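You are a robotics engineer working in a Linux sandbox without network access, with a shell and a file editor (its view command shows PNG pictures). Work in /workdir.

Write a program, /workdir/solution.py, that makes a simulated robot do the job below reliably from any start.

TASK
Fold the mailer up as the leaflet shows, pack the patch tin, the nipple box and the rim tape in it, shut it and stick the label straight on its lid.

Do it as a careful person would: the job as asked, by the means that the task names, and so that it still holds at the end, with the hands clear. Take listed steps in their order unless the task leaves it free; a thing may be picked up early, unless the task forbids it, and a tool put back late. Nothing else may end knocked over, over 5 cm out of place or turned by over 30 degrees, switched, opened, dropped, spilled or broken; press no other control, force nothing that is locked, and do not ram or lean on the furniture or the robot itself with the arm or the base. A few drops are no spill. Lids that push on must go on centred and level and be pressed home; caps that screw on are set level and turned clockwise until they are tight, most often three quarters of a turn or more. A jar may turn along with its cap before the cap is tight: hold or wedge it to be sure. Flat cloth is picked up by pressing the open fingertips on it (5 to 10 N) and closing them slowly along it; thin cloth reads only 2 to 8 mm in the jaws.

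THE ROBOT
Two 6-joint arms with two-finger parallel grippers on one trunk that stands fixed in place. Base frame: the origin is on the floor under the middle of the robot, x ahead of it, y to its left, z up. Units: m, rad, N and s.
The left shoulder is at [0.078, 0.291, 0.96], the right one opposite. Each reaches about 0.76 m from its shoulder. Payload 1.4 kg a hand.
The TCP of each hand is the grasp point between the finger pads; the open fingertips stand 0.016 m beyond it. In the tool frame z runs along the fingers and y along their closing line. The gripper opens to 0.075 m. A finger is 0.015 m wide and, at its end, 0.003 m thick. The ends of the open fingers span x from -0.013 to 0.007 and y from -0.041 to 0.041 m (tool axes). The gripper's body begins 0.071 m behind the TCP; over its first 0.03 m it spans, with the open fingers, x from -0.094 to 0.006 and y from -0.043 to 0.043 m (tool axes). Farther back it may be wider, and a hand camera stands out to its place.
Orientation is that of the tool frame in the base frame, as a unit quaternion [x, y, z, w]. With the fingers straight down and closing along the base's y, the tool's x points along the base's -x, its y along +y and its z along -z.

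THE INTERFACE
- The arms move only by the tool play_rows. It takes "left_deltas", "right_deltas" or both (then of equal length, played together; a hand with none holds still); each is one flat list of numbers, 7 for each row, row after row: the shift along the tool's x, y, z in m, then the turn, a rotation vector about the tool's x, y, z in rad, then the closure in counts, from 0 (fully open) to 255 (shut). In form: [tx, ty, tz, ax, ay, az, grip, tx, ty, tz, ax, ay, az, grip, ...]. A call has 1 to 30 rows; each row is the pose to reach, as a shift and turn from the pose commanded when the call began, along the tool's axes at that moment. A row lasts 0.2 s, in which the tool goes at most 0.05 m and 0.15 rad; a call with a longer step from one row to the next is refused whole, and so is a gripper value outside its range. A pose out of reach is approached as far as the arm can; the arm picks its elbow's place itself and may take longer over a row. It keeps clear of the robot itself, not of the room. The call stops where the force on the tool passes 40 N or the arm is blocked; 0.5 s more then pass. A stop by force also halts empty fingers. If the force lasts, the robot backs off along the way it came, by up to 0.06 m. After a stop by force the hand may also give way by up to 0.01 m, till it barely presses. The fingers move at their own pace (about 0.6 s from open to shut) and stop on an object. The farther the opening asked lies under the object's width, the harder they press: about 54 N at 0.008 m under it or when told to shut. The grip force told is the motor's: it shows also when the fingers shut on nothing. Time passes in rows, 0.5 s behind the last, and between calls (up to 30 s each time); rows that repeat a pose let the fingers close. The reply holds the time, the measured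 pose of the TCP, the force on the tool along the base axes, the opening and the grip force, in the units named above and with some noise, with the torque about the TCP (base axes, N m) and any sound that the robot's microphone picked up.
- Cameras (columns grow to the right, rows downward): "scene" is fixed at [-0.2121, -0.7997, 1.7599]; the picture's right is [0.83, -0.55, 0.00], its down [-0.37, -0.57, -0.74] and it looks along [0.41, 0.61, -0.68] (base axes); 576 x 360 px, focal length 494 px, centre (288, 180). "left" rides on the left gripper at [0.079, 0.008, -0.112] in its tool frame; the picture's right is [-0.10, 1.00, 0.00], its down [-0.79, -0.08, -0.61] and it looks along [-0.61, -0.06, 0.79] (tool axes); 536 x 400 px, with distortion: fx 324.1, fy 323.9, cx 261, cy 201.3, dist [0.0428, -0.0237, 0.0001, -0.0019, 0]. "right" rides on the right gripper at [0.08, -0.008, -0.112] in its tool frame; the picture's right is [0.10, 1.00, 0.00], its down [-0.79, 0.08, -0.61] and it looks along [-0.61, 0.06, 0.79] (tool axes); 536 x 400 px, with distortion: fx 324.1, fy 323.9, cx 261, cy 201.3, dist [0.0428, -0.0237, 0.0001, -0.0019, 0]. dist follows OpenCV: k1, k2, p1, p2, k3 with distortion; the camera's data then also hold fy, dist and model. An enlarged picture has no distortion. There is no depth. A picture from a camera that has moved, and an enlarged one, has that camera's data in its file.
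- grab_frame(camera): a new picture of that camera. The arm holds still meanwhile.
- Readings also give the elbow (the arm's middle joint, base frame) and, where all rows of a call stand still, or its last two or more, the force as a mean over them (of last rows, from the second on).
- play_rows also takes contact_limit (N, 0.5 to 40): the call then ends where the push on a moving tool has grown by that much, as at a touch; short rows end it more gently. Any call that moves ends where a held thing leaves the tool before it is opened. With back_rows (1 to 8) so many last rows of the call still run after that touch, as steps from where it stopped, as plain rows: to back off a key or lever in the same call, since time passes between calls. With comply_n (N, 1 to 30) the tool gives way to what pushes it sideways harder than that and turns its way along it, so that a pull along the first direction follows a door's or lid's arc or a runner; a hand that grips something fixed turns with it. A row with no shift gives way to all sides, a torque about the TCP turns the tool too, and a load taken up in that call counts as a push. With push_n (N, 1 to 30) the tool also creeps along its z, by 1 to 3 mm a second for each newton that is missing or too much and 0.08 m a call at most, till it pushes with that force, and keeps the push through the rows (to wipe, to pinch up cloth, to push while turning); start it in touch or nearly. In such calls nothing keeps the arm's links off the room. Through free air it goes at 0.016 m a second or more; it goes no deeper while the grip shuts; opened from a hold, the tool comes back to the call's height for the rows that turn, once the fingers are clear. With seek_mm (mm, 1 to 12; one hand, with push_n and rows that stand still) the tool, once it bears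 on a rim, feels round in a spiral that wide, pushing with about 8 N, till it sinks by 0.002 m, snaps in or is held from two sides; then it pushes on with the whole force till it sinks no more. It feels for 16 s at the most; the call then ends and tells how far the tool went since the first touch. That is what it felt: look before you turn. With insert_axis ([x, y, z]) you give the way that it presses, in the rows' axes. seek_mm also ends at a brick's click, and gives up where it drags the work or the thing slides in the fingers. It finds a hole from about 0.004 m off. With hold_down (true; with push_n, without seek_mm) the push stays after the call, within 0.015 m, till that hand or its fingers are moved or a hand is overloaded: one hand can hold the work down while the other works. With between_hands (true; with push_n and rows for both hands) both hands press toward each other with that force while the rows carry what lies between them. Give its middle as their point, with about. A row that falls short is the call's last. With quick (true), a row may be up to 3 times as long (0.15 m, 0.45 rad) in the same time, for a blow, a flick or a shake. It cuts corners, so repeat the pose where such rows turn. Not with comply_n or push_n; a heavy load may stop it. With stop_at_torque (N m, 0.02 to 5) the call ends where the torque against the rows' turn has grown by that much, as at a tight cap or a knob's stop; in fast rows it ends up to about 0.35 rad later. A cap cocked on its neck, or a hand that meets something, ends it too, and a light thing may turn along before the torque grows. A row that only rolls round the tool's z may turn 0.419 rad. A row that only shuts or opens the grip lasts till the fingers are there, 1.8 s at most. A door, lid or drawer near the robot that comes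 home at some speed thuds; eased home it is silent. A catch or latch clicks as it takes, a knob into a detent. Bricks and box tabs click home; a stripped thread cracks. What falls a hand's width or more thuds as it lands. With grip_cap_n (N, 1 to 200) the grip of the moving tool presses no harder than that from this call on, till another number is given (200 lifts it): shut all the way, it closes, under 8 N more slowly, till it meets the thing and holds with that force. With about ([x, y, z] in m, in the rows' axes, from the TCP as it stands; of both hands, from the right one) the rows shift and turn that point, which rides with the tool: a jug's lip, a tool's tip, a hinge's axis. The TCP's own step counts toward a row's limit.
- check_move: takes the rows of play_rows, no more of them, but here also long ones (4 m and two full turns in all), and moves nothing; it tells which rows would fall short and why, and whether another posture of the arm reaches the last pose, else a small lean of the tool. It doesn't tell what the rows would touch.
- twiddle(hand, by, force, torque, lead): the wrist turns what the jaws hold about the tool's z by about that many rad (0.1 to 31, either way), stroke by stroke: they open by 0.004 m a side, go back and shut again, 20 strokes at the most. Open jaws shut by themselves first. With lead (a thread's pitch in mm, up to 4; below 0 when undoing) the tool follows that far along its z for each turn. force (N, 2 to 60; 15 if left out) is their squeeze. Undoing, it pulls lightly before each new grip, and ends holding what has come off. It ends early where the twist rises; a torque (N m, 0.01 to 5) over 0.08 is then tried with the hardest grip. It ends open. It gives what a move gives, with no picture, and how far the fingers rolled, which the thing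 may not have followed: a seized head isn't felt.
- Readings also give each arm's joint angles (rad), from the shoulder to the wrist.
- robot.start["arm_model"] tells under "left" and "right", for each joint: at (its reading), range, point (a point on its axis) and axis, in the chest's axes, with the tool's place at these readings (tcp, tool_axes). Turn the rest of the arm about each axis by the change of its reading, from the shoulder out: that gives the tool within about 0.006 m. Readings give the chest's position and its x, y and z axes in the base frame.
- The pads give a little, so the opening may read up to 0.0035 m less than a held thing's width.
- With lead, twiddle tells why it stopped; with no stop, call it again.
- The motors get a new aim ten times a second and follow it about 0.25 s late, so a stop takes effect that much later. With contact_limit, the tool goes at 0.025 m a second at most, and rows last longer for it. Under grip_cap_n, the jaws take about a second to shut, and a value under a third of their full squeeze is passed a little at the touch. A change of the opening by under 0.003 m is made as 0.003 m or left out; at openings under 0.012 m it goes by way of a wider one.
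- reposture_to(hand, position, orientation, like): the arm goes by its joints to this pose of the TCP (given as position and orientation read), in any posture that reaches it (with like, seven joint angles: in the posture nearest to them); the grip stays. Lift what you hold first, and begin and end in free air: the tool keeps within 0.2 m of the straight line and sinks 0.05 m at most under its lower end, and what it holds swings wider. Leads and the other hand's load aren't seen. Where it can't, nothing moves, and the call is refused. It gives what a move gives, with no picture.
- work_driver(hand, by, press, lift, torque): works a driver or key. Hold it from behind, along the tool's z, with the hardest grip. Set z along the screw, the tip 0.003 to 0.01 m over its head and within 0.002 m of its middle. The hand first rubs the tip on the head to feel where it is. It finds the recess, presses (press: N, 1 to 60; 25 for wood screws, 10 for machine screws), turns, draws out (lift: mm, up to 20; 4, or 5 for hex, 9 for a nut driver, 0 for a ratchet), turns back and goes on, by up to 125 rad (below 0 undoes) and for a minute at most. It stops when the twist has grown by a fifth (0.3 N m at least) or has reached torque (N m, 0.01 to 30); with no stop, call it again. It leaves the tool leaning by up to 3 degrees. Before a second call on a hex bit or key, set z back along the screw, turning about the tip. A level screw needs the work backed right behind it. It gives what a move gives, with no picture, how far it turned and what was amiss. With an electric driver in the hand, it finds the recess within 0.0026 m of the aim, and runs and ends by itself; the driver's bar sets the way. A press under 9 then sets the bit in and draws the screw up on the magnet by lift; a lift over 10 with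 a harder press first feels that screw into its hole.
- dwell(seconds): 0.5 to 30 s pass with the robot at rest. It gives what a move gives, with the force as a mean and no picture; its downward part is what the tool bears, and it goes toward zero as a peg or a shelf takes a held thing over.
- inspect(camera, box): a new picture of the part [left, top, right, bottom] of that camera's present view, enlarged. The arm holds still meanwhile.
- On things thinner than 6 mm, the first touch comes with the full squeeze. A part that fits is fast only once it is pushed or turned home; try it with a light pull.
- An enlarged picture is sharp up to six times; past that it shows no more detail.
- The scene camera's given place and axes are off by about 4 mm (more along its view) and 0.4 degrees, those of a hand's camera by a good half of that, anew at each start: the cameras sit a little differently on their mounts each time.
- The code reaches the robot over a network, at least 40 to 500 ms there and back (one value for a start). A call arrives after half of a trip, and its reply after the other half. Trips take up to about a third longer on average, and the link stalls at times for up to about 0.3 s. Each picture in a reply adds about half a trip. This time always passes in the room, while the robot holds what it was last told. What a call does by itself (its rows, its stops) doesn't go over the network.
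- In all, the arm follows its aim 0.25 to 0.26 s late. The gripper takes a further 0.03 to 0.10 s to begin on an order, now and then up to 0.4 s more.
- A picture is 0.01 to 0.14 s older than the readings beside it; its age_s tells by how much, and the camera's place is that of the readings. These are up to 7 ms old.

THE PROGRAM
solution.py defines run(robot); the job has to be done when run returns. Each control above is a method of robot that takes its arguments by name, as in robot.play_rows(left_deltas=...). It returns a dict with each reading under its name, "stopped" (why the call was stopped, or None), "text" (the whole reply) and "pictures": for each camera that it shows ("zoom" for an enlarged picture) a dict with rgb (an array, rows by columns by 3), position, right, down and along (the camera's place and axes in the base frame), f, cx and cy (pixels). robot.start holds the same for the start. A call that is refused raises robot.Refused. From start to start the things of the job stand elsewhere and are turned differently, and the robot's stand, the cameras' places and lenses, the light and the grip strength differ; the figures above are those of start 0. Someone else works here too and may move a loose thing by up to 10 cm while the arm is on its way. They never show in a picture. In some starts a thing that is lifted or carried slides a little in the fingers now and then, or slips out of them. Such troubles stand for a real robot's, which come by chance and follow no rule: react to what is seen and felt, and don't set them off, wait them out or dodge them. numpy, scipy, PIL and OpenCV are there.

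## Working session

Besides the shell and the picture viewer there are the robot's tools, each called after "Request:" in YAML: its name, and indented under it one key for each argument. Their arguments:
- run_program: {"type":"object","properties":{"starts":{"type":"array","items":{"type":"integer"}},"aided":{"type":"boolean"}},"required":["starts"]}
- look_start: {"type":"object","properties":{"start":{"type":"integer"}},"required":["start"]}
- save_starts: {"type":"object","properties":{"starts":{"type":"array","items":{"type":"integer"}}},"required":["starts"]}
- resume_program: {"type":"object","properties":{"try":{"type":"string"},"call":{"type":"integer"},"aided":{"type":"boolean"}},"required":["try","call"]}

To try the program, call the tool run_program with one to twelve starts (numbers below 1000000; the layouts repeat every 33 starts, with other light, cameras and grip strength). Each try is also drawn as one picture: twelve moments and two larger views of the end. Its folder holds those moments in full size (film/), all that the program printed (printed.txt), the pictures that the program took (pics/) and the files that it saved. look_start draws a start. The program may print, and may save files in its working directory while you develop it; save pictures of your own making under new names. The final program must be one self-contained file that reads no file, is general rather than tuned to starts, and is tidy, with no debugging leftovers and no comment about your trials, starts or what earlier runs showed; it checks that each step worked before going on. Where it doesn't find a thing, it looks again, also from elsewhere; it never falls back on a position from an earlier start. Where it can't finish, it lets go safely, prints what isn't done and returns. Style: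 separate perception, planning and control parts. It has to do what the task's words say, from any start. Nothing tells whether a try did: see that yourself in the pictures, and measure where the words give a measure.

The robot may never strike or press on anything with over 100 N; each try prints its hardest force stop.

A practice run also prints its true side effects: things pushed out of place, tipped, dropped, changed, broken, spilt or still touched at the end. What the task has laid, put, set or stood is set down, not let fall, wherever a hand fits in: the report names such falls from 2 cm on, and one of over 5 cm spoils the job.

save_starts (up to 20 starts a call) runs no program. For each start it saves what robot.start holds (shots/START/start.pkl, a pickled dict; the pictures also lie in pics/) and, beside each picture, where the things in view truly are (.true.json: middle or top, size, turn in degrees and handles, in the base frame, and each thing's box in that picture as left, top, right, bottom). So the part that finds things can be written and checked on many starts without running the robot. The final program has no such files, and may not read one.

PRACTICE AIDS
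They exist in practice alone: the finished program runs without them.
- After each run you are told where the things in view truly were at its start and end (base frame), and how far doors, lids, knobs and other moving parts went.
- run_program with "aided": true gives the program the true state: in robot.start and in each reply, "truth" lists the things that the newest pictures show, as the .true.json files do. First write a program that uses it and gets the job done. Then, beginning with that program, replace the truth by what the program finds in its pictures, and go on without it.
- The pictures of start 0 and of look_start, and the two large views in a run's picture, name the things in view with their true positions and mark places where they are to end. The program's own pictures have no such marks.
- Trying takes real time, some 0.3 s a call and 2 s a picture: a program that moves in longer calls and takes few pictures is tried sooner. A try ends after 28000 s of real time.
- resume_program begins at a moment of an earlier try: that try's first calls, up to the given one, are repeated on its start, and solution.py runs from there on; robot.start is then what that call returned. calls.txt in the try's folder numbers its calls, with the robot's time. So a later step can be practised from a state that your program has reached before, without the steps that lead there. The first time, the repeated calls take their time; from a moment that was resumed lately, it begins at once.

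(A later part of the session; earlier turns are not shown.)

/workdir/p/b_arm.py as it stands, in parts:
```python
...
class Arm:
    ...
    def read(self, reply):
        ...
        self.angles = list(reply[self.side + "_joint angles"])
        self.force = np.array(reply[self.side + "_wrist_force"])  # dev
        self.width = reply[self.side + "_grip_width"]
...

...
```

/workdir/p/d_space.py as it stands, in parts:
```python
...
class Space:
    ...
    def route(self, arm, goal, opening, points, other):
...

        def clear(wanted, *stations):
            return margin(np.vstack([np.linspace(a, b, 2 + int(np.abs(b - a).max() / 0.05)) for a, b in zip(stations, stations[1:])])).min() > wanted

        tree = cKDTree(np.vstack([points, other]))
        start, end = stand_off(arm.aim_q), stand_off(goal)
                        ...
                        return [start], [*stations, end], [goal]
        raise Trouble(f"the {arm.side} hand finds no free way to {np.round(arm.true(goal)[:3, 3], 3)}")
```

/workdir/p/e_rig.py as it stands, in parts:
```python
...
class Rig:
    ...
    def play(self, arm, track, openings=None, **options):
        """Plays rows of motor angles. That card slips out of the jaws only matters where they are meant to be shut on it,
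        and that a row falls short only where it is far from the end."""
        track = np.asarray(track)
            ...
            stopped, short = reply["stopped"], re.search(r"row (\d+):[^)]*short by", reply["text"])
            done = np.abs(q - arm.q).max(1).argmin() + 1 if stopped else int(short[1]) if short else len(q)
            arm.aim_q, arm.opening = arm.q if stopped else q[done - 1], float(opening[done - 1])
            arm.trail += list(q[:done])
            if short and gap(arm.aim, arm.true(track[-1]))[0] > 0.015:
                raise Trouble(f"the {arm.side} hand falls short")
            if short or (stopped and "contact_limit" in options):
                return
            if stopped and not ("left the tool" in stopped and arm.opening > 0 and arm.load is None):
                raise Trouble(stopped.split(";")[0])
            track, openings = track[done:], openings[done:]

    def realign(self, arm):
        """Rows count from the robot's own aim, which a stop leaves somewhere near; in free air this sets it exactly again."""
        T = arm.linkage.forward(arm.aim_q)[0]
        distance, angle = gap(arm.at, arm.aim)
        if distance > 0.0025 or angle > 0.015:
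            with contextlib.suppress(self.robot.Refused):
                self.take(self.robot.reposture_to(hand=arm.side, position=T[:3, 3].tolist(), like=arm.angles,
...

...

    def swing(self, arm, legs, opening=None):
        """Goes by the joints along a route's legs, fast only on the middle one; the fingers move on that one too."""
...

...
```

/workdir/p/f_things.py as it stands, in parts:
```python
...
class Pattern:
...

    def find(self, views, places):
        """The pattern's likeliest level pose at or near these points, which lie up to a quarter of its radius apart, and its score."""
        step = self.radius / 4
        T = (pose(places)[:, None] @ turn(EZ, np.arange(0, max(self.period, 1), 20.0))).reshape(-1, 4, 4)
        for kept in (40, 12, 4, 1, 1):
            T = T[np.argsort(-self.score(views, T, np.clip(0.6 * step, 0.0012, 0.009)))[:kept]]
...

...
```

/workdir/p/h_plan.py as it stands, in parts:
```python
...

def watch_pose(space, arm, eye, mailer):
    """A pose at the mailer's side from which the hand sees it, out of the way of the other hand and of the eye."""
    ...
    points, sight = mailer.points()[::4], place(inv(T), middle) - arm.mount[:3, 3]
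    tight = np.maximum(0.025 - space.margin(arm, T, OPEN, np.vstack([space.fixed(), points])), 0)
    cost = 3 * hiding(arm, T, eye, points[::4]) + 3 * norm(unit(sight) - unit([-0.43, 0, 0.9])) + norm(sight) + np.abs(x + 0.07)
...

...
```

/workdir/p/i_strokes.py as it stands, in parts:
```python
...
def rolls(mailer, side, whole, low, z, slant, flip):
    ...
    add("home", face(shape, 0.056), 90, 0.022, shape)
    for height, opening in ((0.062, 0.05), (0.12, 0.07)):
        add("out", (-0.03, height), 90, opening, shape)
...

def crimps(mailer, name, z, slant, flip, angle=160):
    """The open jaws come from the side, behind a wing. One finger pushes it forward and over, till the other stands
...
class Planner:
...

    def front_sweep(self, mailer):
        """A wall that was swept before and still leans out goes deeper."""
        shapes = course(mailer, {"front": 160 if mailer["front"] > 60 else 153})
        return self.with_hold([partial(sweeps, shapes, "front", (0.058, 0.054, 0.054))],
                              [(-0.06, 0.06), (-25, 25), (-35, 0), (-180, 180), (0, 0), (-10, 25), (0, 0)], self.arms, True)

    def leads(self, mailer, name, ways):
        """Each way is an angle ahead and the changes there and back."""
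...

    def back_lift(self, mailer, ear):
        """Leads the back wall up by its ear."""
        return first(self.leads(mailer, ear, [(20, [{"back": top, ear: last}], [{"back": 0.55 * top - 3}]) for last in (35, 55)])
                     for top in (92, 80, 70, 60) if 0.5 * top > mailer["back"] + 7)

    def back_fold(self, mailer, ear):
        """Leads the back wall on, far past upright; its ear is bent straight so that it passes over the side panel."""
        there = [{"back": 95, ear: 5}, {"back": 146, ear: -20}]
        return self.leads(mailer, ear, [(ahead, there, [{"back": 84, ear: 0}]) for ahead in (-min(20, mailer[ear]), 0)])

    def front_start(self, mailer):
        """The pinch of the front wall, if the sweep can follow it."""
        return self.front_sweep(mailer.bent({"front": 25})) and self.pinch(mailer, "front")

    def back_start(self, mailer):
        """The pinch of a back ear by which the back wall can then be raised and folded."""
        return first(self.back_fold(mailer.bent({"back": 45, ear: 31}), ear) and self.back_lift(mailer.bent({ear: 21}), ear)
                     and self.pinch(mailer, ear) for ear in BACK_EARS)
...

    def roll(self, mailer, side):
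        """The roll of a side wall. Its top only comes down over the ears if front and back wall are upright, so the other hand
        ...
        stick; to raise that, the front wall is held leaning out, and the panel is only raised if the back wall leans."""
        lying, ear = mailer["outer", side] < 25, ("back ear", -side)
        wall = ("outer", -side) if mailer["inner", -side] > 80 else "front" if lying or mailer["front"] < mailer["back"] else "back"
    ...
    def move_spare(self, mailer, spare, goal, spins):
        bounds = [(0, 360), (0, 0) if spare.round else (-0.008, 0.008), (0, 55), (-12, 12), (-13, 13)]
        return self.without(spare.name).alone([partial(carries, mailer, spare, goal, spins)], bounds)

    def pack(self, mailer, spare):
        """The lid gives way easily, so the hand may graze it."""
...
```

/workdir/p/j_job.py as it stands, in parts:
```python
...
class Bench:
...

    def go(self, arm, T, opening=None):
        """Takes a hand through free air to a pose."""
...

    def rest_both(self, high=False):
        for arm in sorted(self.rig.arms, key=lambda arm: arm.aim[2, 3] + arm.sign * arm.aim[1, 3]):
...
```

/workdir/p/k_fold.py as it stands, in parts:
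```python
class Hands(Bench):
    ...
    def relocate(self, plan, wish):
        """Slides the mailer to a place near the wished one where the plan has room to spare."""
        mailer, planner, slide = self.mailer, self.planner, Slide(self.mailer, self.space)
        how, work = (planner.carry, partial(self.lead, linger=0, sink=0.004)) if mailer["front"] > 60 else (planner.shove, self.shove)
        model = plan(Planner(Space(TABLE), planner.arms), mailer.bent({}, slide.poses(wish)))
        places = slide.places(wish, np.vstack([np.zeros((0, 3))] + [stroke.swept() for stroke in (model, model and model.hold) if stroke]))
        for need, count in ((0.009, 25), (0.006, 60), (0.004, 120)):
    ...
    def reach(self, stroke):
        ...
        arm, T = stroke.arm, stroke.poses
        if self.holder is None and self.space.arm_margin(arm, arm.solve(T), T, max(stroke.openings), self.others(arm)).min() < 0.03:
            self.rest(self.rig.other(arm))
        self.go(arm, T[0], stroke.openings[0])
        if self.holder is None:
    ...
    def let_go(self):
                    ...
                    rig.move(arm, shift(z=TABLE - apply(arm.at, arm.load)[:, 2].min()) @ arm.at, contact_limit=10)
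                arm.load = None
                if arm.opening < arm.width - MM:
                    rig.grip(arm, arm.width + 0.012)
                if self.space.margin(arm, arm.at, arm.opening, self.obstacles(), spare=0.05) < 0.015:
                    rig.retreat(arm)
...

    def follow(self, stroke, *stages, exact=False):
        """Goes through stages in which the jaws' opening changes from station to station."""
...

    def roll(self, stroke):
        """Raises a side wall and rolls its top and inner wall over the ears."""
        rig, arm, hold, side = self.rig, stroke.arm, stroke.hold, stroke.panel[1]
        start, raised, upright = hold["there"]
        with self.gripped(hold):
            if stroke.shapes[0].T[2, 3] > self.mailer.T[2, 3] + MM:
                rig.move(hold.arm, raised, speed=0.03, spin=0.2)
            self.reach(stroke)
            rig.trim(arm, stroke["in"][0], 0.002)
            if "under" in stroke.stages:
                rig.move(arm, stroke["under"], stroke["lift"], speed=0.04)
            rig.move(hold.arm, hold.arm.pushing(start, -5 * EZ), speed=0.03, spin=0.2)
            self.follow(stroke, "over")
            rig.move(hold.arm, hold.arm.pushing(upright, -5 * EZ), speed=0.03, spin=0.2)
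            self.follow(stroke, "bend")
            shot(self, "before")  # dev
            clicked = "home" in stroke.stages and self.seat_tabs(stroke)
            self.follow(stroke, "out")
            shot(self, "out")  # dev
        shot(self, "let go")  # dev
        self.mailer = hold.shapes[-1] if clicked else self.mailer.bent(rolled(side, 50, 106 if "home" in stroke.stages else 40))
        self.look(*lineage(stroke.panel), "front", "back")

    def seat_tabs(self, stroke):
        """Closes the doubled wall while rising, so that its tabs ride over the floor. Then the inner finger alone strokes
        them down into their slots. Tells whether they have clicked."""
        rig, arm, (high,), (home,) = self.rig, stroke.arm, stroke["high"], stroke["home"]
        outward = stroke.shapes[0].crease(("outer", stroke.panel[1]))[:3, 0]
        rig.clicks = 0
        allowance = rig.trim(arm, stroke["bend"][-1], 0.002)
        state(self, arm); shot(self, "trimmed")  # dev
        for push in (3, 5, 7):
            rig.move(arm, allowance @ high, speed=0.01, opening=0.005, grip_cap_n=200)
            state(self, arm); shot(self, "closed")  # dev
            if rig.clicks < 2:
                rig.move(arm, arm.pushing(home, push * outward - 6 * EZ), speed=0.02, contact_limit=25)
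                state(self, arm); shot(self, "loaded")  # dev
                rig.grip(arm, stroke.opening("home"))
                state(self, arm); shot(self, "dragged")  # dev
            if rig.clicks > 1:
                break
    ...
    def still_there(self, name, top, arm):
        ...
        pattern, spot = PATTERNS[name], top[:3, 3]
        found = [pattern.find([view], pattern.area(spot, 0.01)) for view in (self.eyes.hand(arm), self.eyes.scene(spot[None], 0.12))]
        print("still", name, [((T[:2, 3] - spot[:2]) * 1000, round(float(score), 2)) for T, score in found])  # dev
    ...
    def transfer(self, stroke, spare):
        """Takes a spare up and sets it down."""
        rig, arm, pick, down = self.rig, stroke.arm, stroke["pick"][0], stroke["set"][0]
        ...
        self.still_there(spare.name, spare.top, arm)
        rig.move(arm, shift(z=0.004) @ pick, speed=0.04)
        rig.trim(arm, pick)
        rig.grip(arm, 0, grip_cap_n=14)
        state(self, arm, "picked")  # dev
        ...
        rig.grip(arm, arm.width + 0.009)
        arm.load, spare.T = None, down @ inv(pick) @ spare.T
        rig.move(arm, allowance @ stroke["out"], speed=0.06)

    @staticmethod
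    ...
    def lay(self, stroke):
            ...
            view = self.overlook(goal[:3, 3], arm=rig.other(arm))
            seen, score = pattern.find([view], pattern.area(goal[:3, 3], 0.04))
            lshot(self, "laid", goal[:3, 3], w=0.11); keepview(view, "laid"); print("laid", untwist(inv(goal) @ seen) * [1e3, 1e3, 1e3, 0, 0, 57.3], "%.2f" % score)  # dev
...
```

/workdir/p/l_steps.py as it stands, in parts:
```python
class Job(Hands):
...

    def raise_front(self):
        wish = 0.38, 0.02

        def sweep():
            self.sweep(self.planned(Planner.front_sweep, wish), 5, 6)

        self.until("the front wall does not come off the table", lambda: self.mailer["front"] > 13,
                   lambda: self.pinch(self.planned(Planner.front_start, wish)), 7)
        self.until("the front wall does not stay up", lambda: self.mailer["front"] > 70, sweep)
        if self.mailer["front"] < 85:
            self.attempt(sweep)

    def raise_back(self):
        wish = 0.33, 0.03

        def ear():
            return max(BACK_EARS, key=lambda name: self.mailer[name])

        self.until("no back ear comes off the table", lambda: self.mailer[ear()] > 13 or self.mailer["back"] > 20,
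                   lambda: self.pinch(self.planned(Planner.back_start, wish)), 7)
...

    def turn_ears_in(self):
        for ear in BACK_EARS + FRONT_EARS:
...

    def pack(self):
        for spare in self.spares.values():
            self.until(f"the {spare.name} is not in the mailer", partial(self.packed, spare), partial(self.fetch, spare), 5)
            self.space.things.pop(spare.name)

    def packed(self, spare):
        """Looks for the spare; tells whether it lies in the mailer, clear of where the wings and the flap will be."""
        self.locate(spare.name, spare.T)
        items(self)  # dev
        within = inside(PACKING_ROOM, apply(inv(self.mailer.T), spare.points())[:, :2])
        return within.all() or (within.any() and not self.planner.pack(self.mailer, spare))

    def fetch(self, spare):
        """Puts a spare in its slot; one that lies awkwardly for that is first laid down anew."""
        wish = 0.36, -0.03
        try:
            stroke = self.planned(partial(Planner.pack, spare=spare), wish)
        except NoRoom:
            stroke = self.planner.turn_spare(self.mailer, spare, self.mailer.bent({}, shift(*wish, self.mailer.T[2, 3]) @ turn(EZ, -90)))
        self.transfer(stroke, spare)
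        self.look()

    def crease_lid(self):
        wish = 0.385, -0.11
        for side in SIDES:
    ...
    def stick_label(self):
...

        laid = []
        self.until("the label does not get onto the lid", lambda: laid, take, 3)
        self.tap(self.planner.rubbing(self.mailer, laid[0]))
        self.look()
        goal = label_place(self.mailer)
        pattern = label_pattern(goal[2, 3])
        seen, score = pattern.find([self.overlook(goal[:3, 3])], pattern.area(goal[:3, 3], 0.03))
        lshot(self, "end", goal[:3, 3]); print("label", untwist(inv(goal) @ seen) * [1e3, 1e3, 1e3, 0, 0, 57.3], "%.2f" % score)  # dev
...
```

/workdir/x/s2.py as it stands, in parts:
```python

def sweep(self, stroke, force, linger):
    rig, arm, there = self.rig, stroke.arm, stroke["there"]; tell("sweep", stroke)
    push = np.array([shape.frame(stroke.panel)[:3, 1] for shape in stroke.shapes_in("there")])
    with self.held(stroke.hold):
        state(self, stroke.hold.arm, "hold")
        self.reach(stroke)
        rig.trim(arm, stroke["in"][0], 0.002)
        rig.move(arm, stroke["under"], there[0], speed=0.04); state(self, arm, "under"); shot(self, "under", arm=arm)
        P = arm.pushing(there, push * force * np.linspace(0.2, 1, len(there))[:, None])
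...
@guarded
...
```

```bash
cd /workdir && sed -n 349,364p p/i_strokes.py; cat ed.py; cat truth.py; sed -n '/^class Track/,$p' p/f_see.py
```

```text
def grips(mailer, wall, shapes, z, slant, flip):
    """The jaws take the front wall or a finished side wall from above and keep it through the shapes."""
    single = wall == "front"
    touched = [wall] if single else [(part, wall[1]) for part in ("outer", "top", "inner", "front ear", "back ear")]
    strokes = Strokes(touched, np.abs(slant) * 0.0001 + ((np.abs(z) < 0.028) if single else (np.abs(z) > 0.04)))
    grip = shift(y=0 if single else PANELS["top", 1].length / 2) @ clasp(0.048, z, slant, flip)
    strokes.add("in", mailer.frame(wall) @ shift(0.04) @ grip, 0.036, mailer)
    strokes.add("over", mailer.frame(wall) @ grip, 0.036, mailer)
    for shape in shapes:
        strokes.add("there", shape.frame(wall) @ grip, 0.01, shape)
    strokes.add("out", shape.frame(wall) @ shift(0.04) @ grip, 0.036, shape)
    return strokes


def presses(shapes, x, y, way, slant, flip, opening=0.07):
    """Both open fingertips come down on card that lies flat, either side of (x, y), and stay on it through the shapes."""
def sub(f, a, b, n=1):
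    f = f if "/" in f or f.endswith(".py") else __import__("glob").glob(f"/workdir/p/{f}_*.py")[0]
    s = open(f).read(); assert s.count(a) >= 1, (f, a); assert n == 0 or s.count(a) == 1, ("many", f, a); open(f, 'w').write(s.replace(a, b))
def cut(f, a, z, b):
    f = f if "/" in f or f.endswith(".py") else __import__("glob").glob(f"/workdir/p/{f}_*.py")[0]
    s = open(f).read(); i = s.index(a); j = s.index(z, i + 1) if z else len(s); open(f, 'w').write(s[:i] + b + s[j:])
FLAT={'mailer':{'centre':(0,0)},'front wall':{'centre':(0,-92.9),'pivot':(0,-56.5)},'back wall':{'centre':(0,92.9),'pivot':(0,56.5)},'lid':{'centre':(0,183.8),'pivot':(0,129.2)}}
for sd_,sg in (('left',-1),('right',1)):
    for n_,d_ in {'front ear':{'centre':(110.1,-91.7),'pivot':(84.8,-93.8)},'back ear':{'centre':(110.1,91.7),'pivot':(84.8,93.8)},'outer wall':{'centre':(125.05,0),'pivot':(88.3,0)},'wall top':{'centre':(164.7,0),'pivot':(161.3,0)},'inner wall':{'centre':(204.15,0),'pivot':(168,0)}}.items():
        FLAT[sd_+' '+n_]={k:(sg*v[0],v[1]) for k,v in d_.items()}
def crease_of(name):
    n=name.replace('mailer ',''); side={'left':-1,'right':1}.get(n.split()[0])
    if side: n=n.split(' ',1)[1]
    n={'front wall':'front','back wall':'back','outer wall':'outer','wall top':'top','inner wall':'inner','lid wing':'wing','tuck flap':'flap','lid flap':'flap'}.get(n,n)
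    return (n,side) if side else n
def true_mailer(truth, last=None):
    """Mailer from a truth list (angles not listed are kept from `last`)."""
    ang=dict(last.angles) if last else dict.fromkeys(CREASES,0.0)
    for t in truth:
        if 'now' in t and t['name'].startswith('mailer'): ang[crease_of(t['name'])]=t['now']
    fr=Mailer(np.eye(4),ang).frames(); A,B=[],[]
    for t in truth:
        n=t['name'].replace('mailer ','')
        for k,v in FLAT.get(n,{}).items():
            c='base' if n=='mailer' else crease_of(t['name'])
            if k in t and (k=='pivot' or all(abs(ang[x])<3 for x in lineage(c))):
                A.append(place(fr[c]@inv(PANELS[c].flat),vec(*v,0)*MM)[:2]); B.append(t[k][:2])
    if len(A)<3:
        t=[t for t in truth if t['name']=='mailer']
        return Mailer(shift(*t[0]['centre'][:2],0.7315)@turn(EZ,t[0]['yaw']) if t else last.T,ang)
    A,B=np.array(A),np.array(B); a,b=A-A.mean(0),B-B.mean(0)
    th=np.degrees(np.arctan2((a[:,0]*b[:,1]-a[:,1]*b[:,0]).sum(),(a*b).sum())); R=turn(EZ,th)
    return Mailer(shift(*(B.mean(0)-R[:2,:2]@A.mean(0)),0.7315)@R,ang)
def tag(name): return str(name) if not isinstance(name,tuple) else ''.join(w[0] for w in name[0].split())+'_LR'[(name[1]>0)+1]
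def show(m, least=0.6):
    return f"at {m.T[0,3]*1e3:.1f},{m.T[1,3]*1e3:.1f},{heading(m.T)+90:.1f} "+" ".join(f"{tag(k)}={v:.0f}" for k,v in m.angles.items() if abs(v)>least)
def draw(view, m, T=None, scale=1):
    im=cv2.resize(view.rgb[:,:,::-1],None,fx=scale,fy=scale,interpolation=cv2.INTER_CUBIC); e=Edges(m,view,view.T if T is None else T)
    h=cv2.resize(view.hidden,None,fx=scale,fy=scale,interpolation=cv2.INTER_NEAREST)>0; im[h]=(im[h]*0.7+[70,0,0]).astype(np.uint8)
    miss,w=e.match(view,np.maximum(1.5*e.scale,1.5))
    for p,ww,c in zip(e.pixels,w,e.cut): cv2.circle(im,tuple(((p+.5)*scale*4-2).astype(int)),4,(0,0,255) if ww==0 else (0,255,0) if c else (255,255,0),-1,cv2.LINE_AA,2)
    return im
def true_things(truth):
    """Poses (on the table) of tray and feeder from a truth list."""
    d={t['name']:t for t in truth}; out={}
    P=np.array([d[n]['centre'][:2] for n in ('patch tin','nipple box','rim tape')]); ax=np.linalg.svd(P-P.mean(0))[2][0]
    out['tray']=shift(*P.mean(0),0.73)@turn(EZ,np.degrees(np.arctan2(ax[1],ax[0])))
    if 'label' in d: out['feeder']=shift(*d['label']['centre'][:2],0.73)@turn(EZ,d['label']['yaw'])@shift(0,0.037,0)
    return out
def true_points(truth):
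    t=true_things(truth); out={'tray':block_points(t['tray'],(0.24,0.12,0.02))}
    if 'feeder' in t: out['feeder']=np.vstack([block_points(t['feeder'],(0.12,0.118,0.075)),block_points(t['feeder']@shift(0,-0.037,0.074),(0.1,0.092,0.001))])
    return out

def true_spares(truth):
    d={t['name']:t for t in truth}; out=list(spares().values())
    for sp in out: t=d[sp.name]; sp.T=shift(*t['centre'][:2],t['foot_top_z'][0])@turn(EZ,t['yaw'])
    return out
def tray_rim(truth):
    return apply(true_things(truth)['tray'],vec(*rim_points(np.array([(1,1),(-1,1),(-1,-1),(1,-1)])*[0.12,0.06],0.01)[0].T,0.012))
def true_label(truth):
    t=[t for t in truth if t['name']=='label'][0]; return shift(*t['centre'])@turn(EZ,t['yaw'])
class Track:
    """Finds the mailer's place in the views. `firm` gives the angles of the creases that are locked in place."""

    def __init__(self, guess, views, firm):
        guess = guess.bent(firm)
        self.views, self.firm, self.doubt = views, firm, doubts(0.005, 2, 3, dict.fromkeys(firm, 0.5))
        self.fit = max((self.fitted(start) for start in (guess, likeliest_place(guess, views, 0.024, 9))), key=self.worth)
        if self.share(PANELS) < 0.5:
            self.fit = max(self.fit, self.fitted(likeliest_place(guess, views, 0.12, 45)), key=self.worth)

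    def shape(self, worked):
        """The mailer with all its angles; `worked` are the creases whose angles were guessed only roughly."""
        for name in CREASES:
            if kind(name) != "top" and name not in self.firm and (name in worked or self.share([name]) < 0.45):
                self.scan(name, 0.5 if name in worked else 2.5)
        return self.fit.mailer.bent({name: np.clip(self.fit.mailer[name], *self.limits(name)) for name in CREASES} | self.firm)

    @staticmethod
    def limits(name):
        return -24 * (PANELS[name].parent != "base"), 92 if name == "lid" else 130

    def fitted(self, mailer):
        return Fit(mailer, self.views, self.doubt, (7, 5, 3, 2, 1.5, 1.2))

    def score(self, mailer, slack):
        return sum(Edges(mailer, view, view.T @ twist(error)).score(view, slack) for view, error in zip(self.views, self.fit.cameras))

    def worth(self, fit):
        return sum(Edges(fit.mailer, view, view.T @ twist(error)).score(view, 0.0015) for view, error in zip(self.views, fit.cameras))

    def share(self, names):
        """How much of these panels' edges was found where it should be."""
        index = [list(PANELS).index(name) for name in names]
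        return (self.fit.found[index].sum() + 5) / (self.fit.expected[index].sum() + 5)

    def scan(self, name, lead):
        """Tries a crease at all angles, and takes another one if that is better by the lead."""
        mailer, creases = self.fit.mailer, [name] + [("top", name[1])] * (kind(name) == "inner")
        angles = np.arange(-12, 100, 2.0) if len(creases) > 1 else np.arange(*self.limits(name), 4.0)
        shapes = [mailer.bent(dict.fromkeys(creases, angle)) for angle in angles]
        scores = np.array([self.score(shape, 0.003) for shape in shapes]) - 0.02 * np.abs(angles - mailer[name])
        for index in np.argsort(-scores)[:2]:
            if abs(angles[index] - self.fit.mailer[name]) > 3:
                other = self.fitted(shapes[index])
                if self.worth(other) > self.worth(self.fit) + lead + 0.02 * (abs(angles[index] - mailer[name]) - abs(self.fit.mailer[name] - mailer[name])):
                    self.fit = other


def sight_blank(view, blank, rough):
    """A camera's pose in the flat blank's frame and the root of that measurement's weight, or None."""
    view.doubt = np.r_[[0.02] * 3, [0.06] * 3]
    leads = grid((-0.05, 0, 0.05), (-0.05, 0, 0.05)).T if rough else [(0, 0)]
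    fits = [Fit(blank, [view], doubts(), (20, 14, 9, 6, 4, 2.5, 1.5, 1.2), np.r_[0, 0, 0, lead, 0]) for lead in leads]
    fit = max(fits, key=lambda fit: fit.found.sum())
    if fit.found.sum() < max(60, 0.5 * fit.expected.sum()):
        return None
    spread = 2 * np.linalg.inv(fit.information[-6:, -6:] + np.eye(6)) + np.diag([0.0003 ** 2] * 3 + [0.0012 ** 2] * 3)
    return inv(blank.T) @ view.T @ twist(fit.cameras[0]), np.linalg.cholesky(np.linalg.inv(spread)).T


# The corners of the open fingers that stand out most in a hand's own picture (tool frame).
TIP_CORNERS = np.array([[5.7, 38.75, 15.5], [5.7, -38.75, 15.5]]) * MM


def sight_fingertips(view, mount):
    """Pixels of the open fingertips; nan where one does not stand out from its background."""
    tips = []
    for guess in view.project(TIP_CORNERS, mount):
        pixels = guess + np.stack(np.meshgrid(np.arange(-22, 22, 0.25), np.arange(-22, 30, 0.25)), -1)
        light = cv2.GaussianBlur(sample(view.rgb.max(2).astype(np.float32), pixels), (0, 0), 2)
        dark, bright = np.percentile(light[-20:], 10), np.percentile(light[:100], 30)
        _, labels = cv2.connectedComponents((light < (dark + bright) / 2).astype(np.uint8))
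        finger = pixels[labels == np.bincount(labels[-1], labels[-1] > 0).argmax()]
        top = finger[finger[:, 1] < finger[:, 1].min() + 3]
        sharp = bright > 2 * dark + 15 and np.ptp(top[:, 0]) < 9 and top[:, 1].min() > guess[1] - 20
        tips.append([top[:, 0].mean(), top[:, 1].min()] if sharp else [np.nan, np.nan])
    return np.array(tips)


def find_blank(view):
    """The rough pose of the flat blank in a wide view."""
    cell, low = 0.006, np.array([-0.15, -0.75])
    points = vec(*np.meshgrid(low[0] + cell * np.arange(220), low[1] + cell * np.arange(250), indexing="ij"), TABLE + CARD)
    pixels = view.project(points)
    r, g, b = np.moveaxis(sample(view.rgb, pixels).astype(np.float32) + 8, -1, 0)
    known = view.shows(pixels) & (np.maximum(r, g) > 70)
    warmth = (r - b) / r
    split = np.mean(np.percentile(warmth[known], (30, 93)))
    card = (np.clip((warmth - split) / 0.06, -1, 1) * known).astype(np.float32)
    cells = vec(*np.meshgrid(*[cell * np.arange(-57, 58)] * 2, indexing="ij"), 0)
    blank = np.any([inside(panel.shape, apply(inv(panel.flat), cells)[..., [0, 2]]) for panel in PANELS.values()], 0).astype(np.uint8)
    ring = cv2.dilate(blank, np.ones((7, 7))) - blank
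    pattern = (blank / blank.sum() - ring / ring.sum()).astype(np.float32)
    found = []
    for angle in np.arange(0, 360, 3.0):
        fit = cv2.matchTemplate(card, cv2.warpAffine(pattern, cv2.getRotationMatrix2D((57, 57), angle, 1), (115, 115)), cv2.TM_CCORR)
        _, score, _, (j, i) = cv2.minMaxLoc(fit)
        found.append((score, shift(*(low + cell * np.array([i + 57, j + 57])), TABLE + CARD / 2) @ turn(EZ, angle)))
    return max(found, key=lambda pair: pair[0])[1]


def adjust(arms, sightings, fingertips, blank):
    """Fits the arms' errors and the blank's place to the sightings of the blank and of the fingertips."""
    n = len(ERROR_MEAN)

    def placed(x):
        return shift(*x[:2]) @ blank @ turn(EZ, np.degrees(x[2]))

    def misses(x):
        out = [x[-3:] / 0.05]
        for i, arm in enumerate(arms):
            errors = x[i * n:(i + 1) * n]
            out.append((errors - arm.usual_errors()) / ERROR_SPREAD)
            if sightings[arm]:
                views, seen, weights = zip(*sightings[arm])
                cameras = arm.camera(np.array([view.q for view in views]), errors)
                out.append((np.array(weights) @ untwist(inv(placed(x[-3:]) @ np.array(seen)) @ cameras)[..., None]).ravel())
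                tips = views[0].project(TIP_CORNERS, arm.mount @ twist(errors[6:12]))
                out.append(np.nan_to_num(tips - fingertips[arm]).ravel() / 0.6)
        return np.concatenate(out)

    x, left_over = settle(misses, np.r_[arms[0].errors, arms[1].errors, 0, 0, 0], 3.0)
    for i, arm in enumerate(arms):
        arm.errors = x[i * n:(i + 1) * n]
    MISFIT[0] = np.sqrt(np.mean(left_over ** 2))  # dev
    return placed(x[-3:])
```

```bash
cd /workdir && cat > /tmp/e1.py <<'E'
from ed import *
cut('e', '            done = np.abs(q - arm.q)', '    def realign', '''            done = np.abs(q - arm.q).max(1).argmin() + 1 if stopped else int(short[1]) if short else len(q)
            arm.aim_q, arm.opening = arm.q if stopped or short else q[-1], float(opening[done - 1])
            arm.trail += list(q[:done])
            if short and gap(arm.aim, arm.true(track[-1]))[0] > 0.015:
                raise Trouble(f"the {arm.side} hand falls short")
            if stopped:
                touched, slid = "as was asked" in stopped, "left the tool" in stopped and arm.opening > 0 and arm.load is None
                other = self.other(arm)
                press, other.aim_q = other.aim_q, other.q
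                if not (touched or slid):
                    raise Trouble(stopped.split(";")[0])
                self.play(other, [press])
            if short or (stopped and touched):
                return
            track, openings = track[done:], openings[done:]

''')
sub('e', '''and that a row falls short only where it is far from the end."""''', '''and that a row falls short only where it is far from the end. A stop also ends the other hand's press."""''')

# route
cut('d', '        tree = cKDTree(np.vstack([points, other]))', '        raise Trouble(f"the {arm.side} hand finds no free way', '''        def detour(*vias):
            return np.abs(np.diff([start, *vias, end], axis=0) * [1, 1, 1, 0.6, 0.6, 0.3]).sum()

        tree = cKDTree(np.vstack([points, other]))
        start, end = stand_off(arm.aim_q), stand_off(goal)
        for wanted in np.minimum((0.022, 0.012), margin(np.array([start, end])).min() - 0.003):
            if clear(wanted, start, end):
                return [start], [end], [goal]
            stray = RANDOM.uniform(0.2, 1.6, (600, 1)) * (RANDOM.normal(size=(600, 6)) * [0.06, 0.06, 0.04, 0.25, 0.25, 0.25] + [0, 0, 0.08, 0, 0, 0])
            middle = arm.true(start + RANDOM.uniform(-0.2, 1.2, (600, 1)).clip(0, 1) * (end - start))
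            q = arm.solve(pose(middle[:, :3, 3] + stray[:, :3], rot(stray[:, 3:]) @ middle[:, :3, :3]))
            vias, near, far = sorted(q[margin(q) > wanted + 0.005], key=detour), [], []
            for via in vias[:20] + vias[20::4]:
                reached, leads_on = clear(wanted, start, via), clear(wanted, via, end)
                if reached and leads_on:
                    return [start], [via, end], [goal]
                near, far = near + [via] * reached, far + [via] * leads_on
            for pair in sorted(itertools.product(near, far), key=lambda pair: detour(*pair))[::1 + len(near) * len(far) // 120]:
                if clear(wanted, *pair):
                    return [start], [*pair, end], [goal]
''')
sub('d', '''        def clear(wanted, *stations):
            return margin(np.vstack([np.linspace(a, b, 2 + int(np.abs(b - a).max() / 0.05)) for a, b in zip(stations, stations[1:])])).min() > wanted
''', '''        def clear(wanted, a, b):
            q = np.linspace(a, b, 4 + int(np.abs(b - a).max() / 0.05))
            return all(margin(q[offset::4]).min() > wanted for offset in (2, 0, 1, 3))
''')

# go
cut('j', '    def go(self', '    def rest_both', '''    def go(self, arm, T, opening=None, insist=True):
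        """Takes a hand through free air to a pose; if it insists, an idle hand that bars the way goes high up first."""
        route = partial(self.space.route, arm, arm.solve(T), max(arm.opening, opening or 0), self.obstacles())
        try:
            legs = route(self.others(arm))
        except Trouble:
            if not insist or self.holder not in (None, arm):
                raise
            self.rest(self.rig.other(arm), True)
            legs = route(self.others(arm))
        self.rig.swing(arm, legs, opening)

    def rest(self, arm, high=False):
        """Takes a hand out of the way: high up, or to where it sees the mailer."""
        eye = self.eyes.wide.T[:3, 3]
        T = rest_pose(arm, eye, MIDDLE) if high else watch_pose(self.space, arm, eye, self.mailer, self.others(arm))
        distance, angle = gap(arm.aim, T)
        if distance > 0.03 or angle > 0.1:
            self.go(arm, T, insist=not high)
        self.rig.realign(arm)
        if arm.opening < 0.045:
            self.rig.grip(arm, OPEN)

''')
sub('h', 'def watch_pose(space, arm, eye, mailer):', 'def watch_pose(space, arm, eye, mailer, other):')
sub('h', 'np.vstack([space.fixed(), points])), 0)', 'np.vstack([space.fixed(), points]), other=other), 0)')

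sub('k', '''        if self.holder is None and self.space.arm_margin(arm, arm.solve(T), T, max(stroke.openings), self.others(arm)).min() < 0.03:
            self.rest(self.rig.other(arm))
''', '''        for high in (False, True):
            if self.holder is None and self.space.arm_margin(arm, arm.solve(T), T, OPEN, self.others(arm)).min() < 0.035:
                self.rest(self.rig.other(arm), high)
''')
sub('k', 'partial(self.lead, linger=0, sink=0.004)', 'partial(self.lead, linger=0)')
cut('k', '    def sweep(self', '    def follow', '''    def sweep(self, stroke, force, linger):
        """Pushes a panel over with the shut fingers while the other hand holds the mailer.
        Where the fold may be stopped by the card itself, the last part goes step by step."""
        rig, arm, there, shapes = self.rig, stroke.arm, stroke["there"], stroke.shapes_in("there")
        push = np.array([shape.frame(stroke.panel)[:3, 1] for shape in shapes])
        aims = arm.pushing(there, push * force * np.linspace(0.2, 1, len(there))[:, None])
        free = [shape["front"] < 136 for shape in shapes]
        with self.held(stroke.hold):
            self.reach(stroke)
            rig.trim(arm, stroke["in"][0], 0.002)
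            rig.move(arm, stroke["under"], there[0], aims[free], speed=0.035, spin=0.4)
            if not all(free):
                rig.bear(arm, aims[sum(free):], 24)
            rig.wait(linger)
            rig.move(arm, stroke["back"][len(free) - sum(free):], stroke["back"][-1] @ shift(z=-0.03))
        self.mailer = self.mailer.bent({stroke.panel: sprung(145)})
        self.look(stroke.panel)

    def lead(self, stroke, linger, squeeze=30):
        """Takes a panel by its faces, leads it along the stroke and lets it go."""
        rig, arm, there = self.rig, stroke.arm, stroke["there"]
        with self.gripped(stroke.hold) if stroke.hold else contextlib.nullcontext():
            self.reach(stroke)
            rig.trim(arm, stroke["in"][0], 0.002)
            rig.move(arm, stroke["over"], speed=0.04)
            rig.move(arm, there[0], opening=0, grip_cap_n=squeeze, speed=0.03)
            rig.move(arm, there, speed=0.06, spin=0.4)
            rig.trim(arm, there[-1], 0.003)
            if linger:
                rig.wait(linger)
                rig.move(arm, stroke["back"], speed=0.1)
            rig.grip(arm, stroke.opening("open"))
            rig.move(arm, stroke["out"])
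        self.mailer = stroke.shapes[-1]
        self.look(*lineage(stroke.panel))

''')
sub('e', '    def swing(self', '''    def bear(self, arm, stations, limit):
        """Goes through the poses in small steps, until the hand pushes with this force."""
        for q in self.rows(arm, stations, 0.0075):
            if norm(arm.force) < limit:
                self.play(arm, [q])

    def swing(self''')
sub('b', '"_wrist_force"])  # dev', '"_wrist_force"])')

cut('k', '    def roll(self', '    def crimp', '''    def roll(self, stroke):
        """Raises a side wall and rolls its top and inner wall over the ears. If the tabs do not click, the rolled wall is kept
        shut, which clamps the ears, while the other hand goes over to the second wall and sets that upright too."""
        rig, arm, hold, side = self.rig, stroke.arm, stroke.hold, stroke.panel[1]
        (start, raised, upright), whole, second = hold["there"], "home" in stroke.stages, None
        rig.clicks = 0
        with self.gripped(hold):
            if stroke.shapes[0].T[2, 3] > self.mailer.T[2, 3] + MM:
                rig.move(hold.arm, raised, speed=0.03, spin=0.2)
            self.reach(stroke)
            rig.trim(arm, stroke["in"][0], 0.002)
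            if "under" in stroke.stages:
                rig.move(arm, stroke["under"], stroke["lift"], speed=0.04)
            rig.move(hold.arm, hold.arm.pushing(start, -5 * EZ), speed=0.03, spin=0.2)
            self.follow(stroke, "over")
            rig.move(hold.arm, hold.arm.pushing(upright, -5 * EZ), speed=0.03, spin=0.2)
            self.follow(stroke, "bend")
            shot(self, "before")  # dev
            if whole:
                allowance = rig.trim(arm, stroke["bend"][-1], 0.002)
                if not self.seat_tabs(stroke, allowance, [3]):
                    second = self.planner.second_hold(self.mailer, stroke)
                    if not second:
                        self.seat_tabs(stroke, allowance, [5, 7])
            if not second:
                self.follow(stroke, "out")
        if second:
            tell("second", second)  # dev
            self.holder = arm
            with self.gripped(second):
                self.seat_tabs(stroke, allowance, [3, 5, 7])
                self.follow(stroke, "out")
        shot(self, "let go")  # dev
        self.mailer = hold.shapes[-1] if rig.clicks else self.mailer.bent(rolled(side, 50, 106 if whole else 40))
        self.look(*lineage(stroke.panel), "front", "back")

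    def seat_tabs(self, stroke, allowance, pushes):
        """Closes the doubled wall while rising, so that its tabs ride over the floor. Then the inner finger alone strokes
        them down into their slots, with one of these pushes after the other. Tells whether they have clicked."""
        rig, arm, (high,), (home,) = self.rig, stroke.arm, stroke["high"], stroke["home"]
        outward = stroke.shapes[0].crease(("outer", stroke.panel[1]))[:3, 0]
        for push in (0, *pushes):
            if push:
                rig.move(arm, allowance @ arm.pushing(home, push * outward - 6 * EZ), speed=0.02, opening=0.008)
                state(self, arm); shot(self, "loaded")  # dev
                rig.grip(arm, stroke.opening("home"))
                state(self, arm); shot(self, "dragged")  # dev
            rig.move(arm, allowance @ high, speed=0.01, opening=0.005, grip_cap_n=200)
            state(self, arm); shot(self, "closed")  # dev
            if rig.clicks > 1:
                return True
        return False

''')
sub('i', '''    for height, opening in ((0.062, 0.05), (0.12, 0.07)):''', '''    add("out", (-0.018, 0.025), 90, 0.026, shape)
    for height, opening in ((0.062, 0.05), (0.12, 0.07)):''')
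cut('i', '        lying, ear = mailer["outer", side] < 25', '    @staticmethod', '''        lying = mailer["outer", side] < 25
        wall = ("outer", -side) if mailer["inner", -side] > 80 else "front" if lying or mailer["front"] < mailer["back"] else "back"
        start = mailer.bent({wall: 82 if lying and wall == "front" else 91})
        shapes = [start, tipped(start, side) if lying else start, mailer.bent({wall: 91, **rolled(side, 90, 180)})]
        makers = [partial(rolls, start, side, not lying or mailer["back"] > 84, low) for low in (44, 52)]
        return self.paired(partial(self.alone, makers, [(-0.03, 0.03), (-40, 40), FLIP], self.own(("outer", side))),
                           partial(self.wall_hold, mailer, wall, -side, shapes))

    def wall_hold(self, mailer, wall, side, shapes, other):
        """A hold on a wall by the hand at this side; it takes the back wall by its ear."""
        ear = "back ear", side
        make, bounds = ((partial(turnings, mailer, ear, 0, shapes, shapes[-1:]), [(0, 1), (-130, 130), FLIP]) if wall == "back" else
                        (partial(grips, mailer, wall, shapes), [(-0.07, 0.07), (-45, 45), FLIP]))
        return self.alone([make], bounds, self.own(ear), other)

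    def second_hold(self, mailer, roll):
        """A hold on the wall that a roll's own hold leaves free, while the rolled wall is kept shut."""
        side, wall = roll.panel[1], {"front": "back", "back ear": "front"}.get(kind(roll.hold.panel))
        shut = roll.hold.shapes[-1]
        return wall and self.wall_hold(shut, wall, -side, [shut.bent({wall: 93})], roll.swept("high", "home", "out"))

''')
sub('i', 'def second_hold(self, mailer, roll):', 'def second_hold(self, roll):')
sub('k', 'self.planner.second_hold(self.mailer, stroke)', 'self.planner.second_hold(stroke)')

cut('i', '    def front_sweep', '    def leads', '''    def front_sweep(self, mailer):
        return self.with_hold([partial(sweeps, course(mailer, {"front": 134}, {"front": 158}), "front", (0.06, 0.052, 0.054))],
                              [(-0.06, 0.06), (-25, 25), (-35, 0), (-180, 180), (0, 0), (-10, 25), (0, 0)], self.arms, True)

''')
cut('i', '    def back_lift', '    def front_start', '''    def back_lift(self, mailer, ear):
        """Leads the back wall up by its ear."""
        return first(self.leads(mailer, ear, [(20, [{"back": top, ear: last}], [{"back": 0.5 * top - 3}]) for last in (35, 55)])
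                     for top in (100, 90, 80, 70) if 0.5 * top > mailer["back"] + 7)

    def back_fold(self, mailer, ear, tops=(148, 122, 108)):
        """Leads the back wall on, as far past upright as may be; its ear is bent straight so that it passes over the side panel."""
        def ways(top):
            there = [{"back": 95, ear: 5}, {"back": top, ear: 50 - 0.47 * top}]
            return [(ahead, there, [{"back": sprung(top) - 3, ear: 0}]) for ahead in (-min(20, mailer[ear]), 0)]

        return first(self.leads(mailer, ear, ways(top)) for top in tops if sprung(top) > mailer["back"] + 15)

    def back_raise(self, mailer, ear):
        return (mailer["back"] > 28 and self.back_fold(mailer, ear)) or self.back_lift(mailer, ear)

''')
sub('i', 'self.back_fold(mailer.bent({"back": 45, ear: 31}), ear)', 'self.back_fold(mailer.bent({"back": 42, ear: 29}), ear, [148])')
cut('l', '    def raise_front', '    def turn_ears_in', '''    def raise_front(self):
        wish = 0.38, 0.02
        self.until("the front wall does not come off the table", lambda: self.mailer["front"] > 13,
                   lambda: self.pinch(self.planned(Planner.front_start, wish)), 7)
        self.until("the front wall does not stay up", lambda: self.mailer["front"] > 76,
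                   lambda: self.sweep(self.planned(Planner.front_sweep, wish), 5, 25))

    def raise_back(self):
        wish = 0.33, 0.03

        def raised(planner, mailer):
            ears = sorted(BACK_EARS, key=lambda name: -mailer[name])
            return first(planner.back_raise(mailer, ear) for ear in ears if mailer[ear] > 13 or mailer["back"] > 20)

        self.until("no back ear comes off the table", lambda: max(self.mailer[ear] for ear in BACK_EARS) > 13 or self.mailer["back"] > 20,
                   lambda: self.pinch(self.planned(Planner.back_start, wish)), 7)
        self.until("the back wall does not stay up", lambda: self.mailer["back"] > 70, lambda: self.lead(self.planned(raised, wish), 8, 50), 7)

''')
cut('l', '    def pack(self', '    def crease_lid', '''    def pack(self):
        for spare in self.spares.values():
            self.until(f"the {spare.name} is not in the mailer", partial(self.packed, spare), partial(self.fetch, spare), 6)
            self.space.things.pop(spare.name, None)

    def packed(self, spare):
        """Tells whether the spare was last seen in the mailer, clear of where the wings and the flap will be."""
        items(self)  # dev
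        within = inside(PACKING_ROOM, apply(inv(self.mailer.T), spare.points())[:, :2])
        return within.all() or (within.any() and not self.planner.pack(self.mailer, spare))

    def fetch(self, spare):
        """Puts a spare in its slot and looks at it there; one that lies awkwardly for that is first laid down anew."""
        wish = 0.36, -0.03
        self.locate(spare.name, spare.T)
        try:
            stroke = self.planned(partial(Planner.pack, spare=spare), wish)
        except NoRoom:
            stroke = self.planner.turn_spare(self.mailer, spare, self.mailer.bent({}, shift(*wish, self.mailer.T[2, 3]) @ turn(EZ, -90)))
        laid = self.transfer(stroke, spare)
        self.look()
        self.locate(spare.name, laid)

''')
sub('k', '"""Takes a spare up and sets it down."""', '"""Takes a spare up and sets it down; gives its new pose."""')
sub('k', '''        arm.load, spare.T = None, down @ inv(pick) @ spare.T
        rig.move(arm, allowance @ stroke["out"], speed=0.06)
''', '''        arm.load = None
        rig.move(arm, allowance @ stroke["out"], speed=0.06)
        return down @ inv(pick) @ spare.T
''')
sub('k', '''        rig.move(arm, shift(z=0.004) @ pick, speed=0.04)
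        rig.trim(arm, pick)
''', '''        rig.move(arm, shift(z=0.02) @ pick)
        allowance = rig.trim(arm, shift(z=0.02) @ pick)
        rig.move(arm, allowance @ shift(z=0.002) @ pick, speed=0.015, contact_limit=12)
        if gap(arm.at, pick)[0] > 0.007:
            raise Trouble(f"the fingers do not get round the {spare.name}")
        rig.trim(arm, pick)
''')
sub('i', '''.alone([partial(carries, mailer, spare, goal, spins)], bounds)''', '''.alone([partial(carries, mailer, spare, goal, spins)], bounds, arms)''')
sub('i', '''(0, 55), (-12, 12), (-13, 13)]
''', '''(0, 55), (-12, 12), (-13, 13)]
        arms = [arm for arm in self.arms if arm.sign * spare.T[1, 3] > -0.15]
''')

# label
sub('p/f_things.py', '''    def find(self, views, places):
        """The pattern's likeliest level pose at or near these points, which lie up to a quarter of its radius apart, and its score."""
        step = self.radius / 4
        T = (pose(places)[:, None] @ turn(EZ, np.arange(0, max(self.period, 1), 20.0))).reshape(-1, 4, 4)
''', '''    def find(self, views, places, like=None):
        """The pattern's likeliest level pose at or near these points, which lie up to a quarter of its radius apart, and its score.
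        `like` is a pose that is known to be turned about the same way."""
        step = self.radius / 4
        turns = np.arange(0, max(self.period, 1), 20.0) if like is None else heading(like) + np.array([-20, 0, 20])
        T = (pose(places)[:, None] @ turn(EZ, turns)).reshape(-1, 4, 4)
''')
sub('k', 'pattern.area(goal[:3, 3], 0.04))', 'pattern.area(goal[:3, 3], 0.04), goal)')
sub('k', 'pattern.area(spot, 0.01))', 'pattern.area(spot, 0.01), top)')
sub('l', 'pattern.area(goal[:3, 3], 0.03))', 'pattern.area(goal[:3, 3], 0.03), goal)')
sub('l', '''        self.tap(self.planner.rubbing(self.mailer, laid[0]))
''', '''        on_lid = inv(self.mailer.T) @ laid[0]
        self.until("the label is not pressed on", lambda: not laid, rub, 3)
''')
sub('l', '''        laid = []
''', '''        def rub():
            self.tap(self.planned(lambda planner, mailer: planner.rubbing(mailer, mailer.T @ on_lid), (0.38, 0.02)))
            laid.clear()

        laid = []
''')
sub('k', '''        mailer, planner, slide = self.mailer, self.planner, Slide(self.mailer, self.space)
''', '''        mailer, planner, slide = self.mailer, self.planner, Slide(self.mailer, self.space)
        if "lid" in self.firm:
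            raise NoRoom("the hands find no room at the shut mailer")
''')
E
python3 /tmp/e1.py 2>&1 || PYTHONPATH=/workdir python3 /tmp/e1.py; sed -n '/def play/,/def realign/p' p/e_rig.py
```

```text
    def play(self, arm, track, openings=None, **options):
        """Plays rows of motor angles. That card slips out of the jaws only matters where they are meant to be shut on it,
        and that a row falls short only where it is far from the end. A stop also ends the other hand's press."""
        track = np.asarray(track)
        openings = np.clip(np.broadcast_to(arm.opening if openings is None else openings, len(track)), 0, OPEN)
        while len(track):
            q, opening = track[:30], openings[:30]
            steps = untwist(inv(arm.linkage.forward(arm.aim_q)[0]) @ arm.linkage.forward(q)[0])
            reply = self.take(self.robot.play_rows(**{arm.side + "_deltas": np.c_[steps, 255 * (1 - opening / OPEN)].ravel().tolist()}, **options))
            stopped, short = reply["stopped"], re.search(r"row (\d+):[^)]*short by", reply["text"])
            done = np.abs(q - arm.q).max(1).argmin() + 1 if stopped else int(short[1]) if short else len(q)
            arm.aim_q, arm.opening = arm.q if stopped or short else q[-1], float(opening[done - 1])
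            arm.trail += list(q[:done])
            if short and gap(arm.aim, arm.true(track[-1]))[0] > 0.015:
                raise Trouble(f"the {arm.side} hand falls short")
            if stopped:
                touched, slid = "as was asked" in stopped, "left the tool" in stopped and arm.opening > 0 and arm.load is None
                other = self.other(arm)
                press, other.aim_q = other.aim_q, other.q
                if not (touched or slid):
                    raise Trouble(stopped.split(";")[0])
                self.play(other, [press])
            if short or (stopped and touched):
                return
            track, openings = track[done:], openings[done:]

    def realign(self, arm):
```

```bash
cd /workdir && cat > /tmp/e2.py <<'E'
from ed import *
sub('e', 'self.play(other, [press])', 'self.play(other, self.paced(other, [other.aim_q, press], 0.06, 0.5))')
sub('k', 'speed=0.02, opening=0.008)', 'speed=0.02)')
E
PYTHONPATH=/workdir python3 /tmp/e2.py; cut -c1-170 runs/080_start4/log.txt | sed -E 's/: true//' | head -40
```

```text
from 079_start4/s28 0.0004
roll right iR [0.021, 23, 0.246] room 15 | left beL [0.764, 38, -0.072] room 16 
  [370] before front=84 feR=90 beR=90 oR=90 tR=89 iR=63 feL=80 beL=84 at 390.0,74.2,5.8 
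  [373]  r tip [ 72.3 -21.4  22.4] aim-at [ 6.2 -4.7 -0.1] F [-0.8  1.1 -0.1] w 35.4 sq 0
  [374] trimmed front=84 feR=90 beR=90 oR=90 tR=90 iR=66 feL=80 beL=84 at 390.0,74.3,5.8 
  [375]  r tip [ 83.9 -22.7  24.5] aim-at [ 6.5 -3.2  0.5] F [-4.1  2.9  0.1] w 8.5 sq 41
  [376] closed front=84 feR=90 beR=90 oR=90 tR=68 iR=112 feL=80 beL=84 at 389.7,72.5,5.8 
  [377]  r tip [ 87.4 -23.2  20.4] aim-at [ 21.2 -11.8 -12.1] F [-4.7 -3.1 20.9] w 8.7 sq 42
  [378] loaded front=84 feR=90 beR=90 oR=90 tR=68 iR=112 feL=80 beL=84 at 389.7,71.7,6.0 
  [379]  r tip [ 92.  -26.8  12.2] aim-at [16.6 -8.2 -3.9] F [-1.5 -0.7  2.9] w 21.8 sq 1
  [380] dragged front=84 feR=90 beR=90 oR=90 tR=69 iR=108 feL=80 beL=83 at 390.3,70.1,6.4 
  [381]  r tip [ 90.9 -26.8  22.4] aim-at [-0.5  0.9  2.6] F [-2.4  2.  -4.7] w 8.7 sq 39
  [382] closed front=84 feR=90 beR=90 oR=90 tR=69 iR=111 feL=80 beL=83 oL=2 at 390.6,65.1,6.7 
  [383]  r tip [ 96.9 -26.1  11.8] aim-at [ 20.5 -11.3  -4.8] F [-4.9  2.4  6.1] w 8.7 sq 38
  [384] loaded front=84 feR=90 beR=90 oR=90 tR=71 iR=109 feL=80 beL=80 at 391.2,62.6,7.3 
  [385]  r tip [102.7 -28.8  10. ] aim-at [14.8 -8.6 -3.1] F [-1.  -0.2  2. ] w 21.8 sq 1
  [386] dragged front=83 feR=90 beR=90 oR=90 tR=74 iR=106 feL=80 beL=80 at 391.6,62.5,7.5 
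  [387]  r tip [ 94.2 -29.   21.6] aim-at [-3.8  3.   3.4] F [ 0.7 -1.2 -4.7] w 8.7 sq 37
  [388] closed front=82 feR=90 beR=90 oR=90 tR=72 iR=108 feL=80 beL=82 oL=3 at 391.2,62.2,7.7 
  [389]  r tip [101.2 -29.4  10.1] aim-at [ 25.  -10.5  -4.2] F [-5.4  2.1  4.4] w 8.7 sq 38
  [390] loaded front=82 feR=90 beR=90 oR=90 tR=74 iR=106 feL=80 beL=79 at 391.8,59.4,7.6 
  [391]  r tip [106.1 -30.2   9.3] aim-at [20.1 -9.7 -3.4] F [-1.9  0.8  2.6] w 21.9 sq 1
  [392] dragged front=82 feR=90 beR=90 oR=90 tR=74 iR=106 feL=80 beL=80 at 391.2,59.8,7.4 
  [396] out feR=90 oR=90 tR=74 iR=106 feL=80 beL=80 at 393.6,59.9,8.4 
  [400] let go feR=90 oR=90 tR=74 iR=106 feL=80 beL=78 at 400.4,65.6,11.9 
[406] t=850 s14: at 412.4,63.3,11.4 front=80 back=91 feR=90 beR=82 oR=87 tR=75 iR=82 feL=84 beL=82 0.59 WRONG iR=106
```

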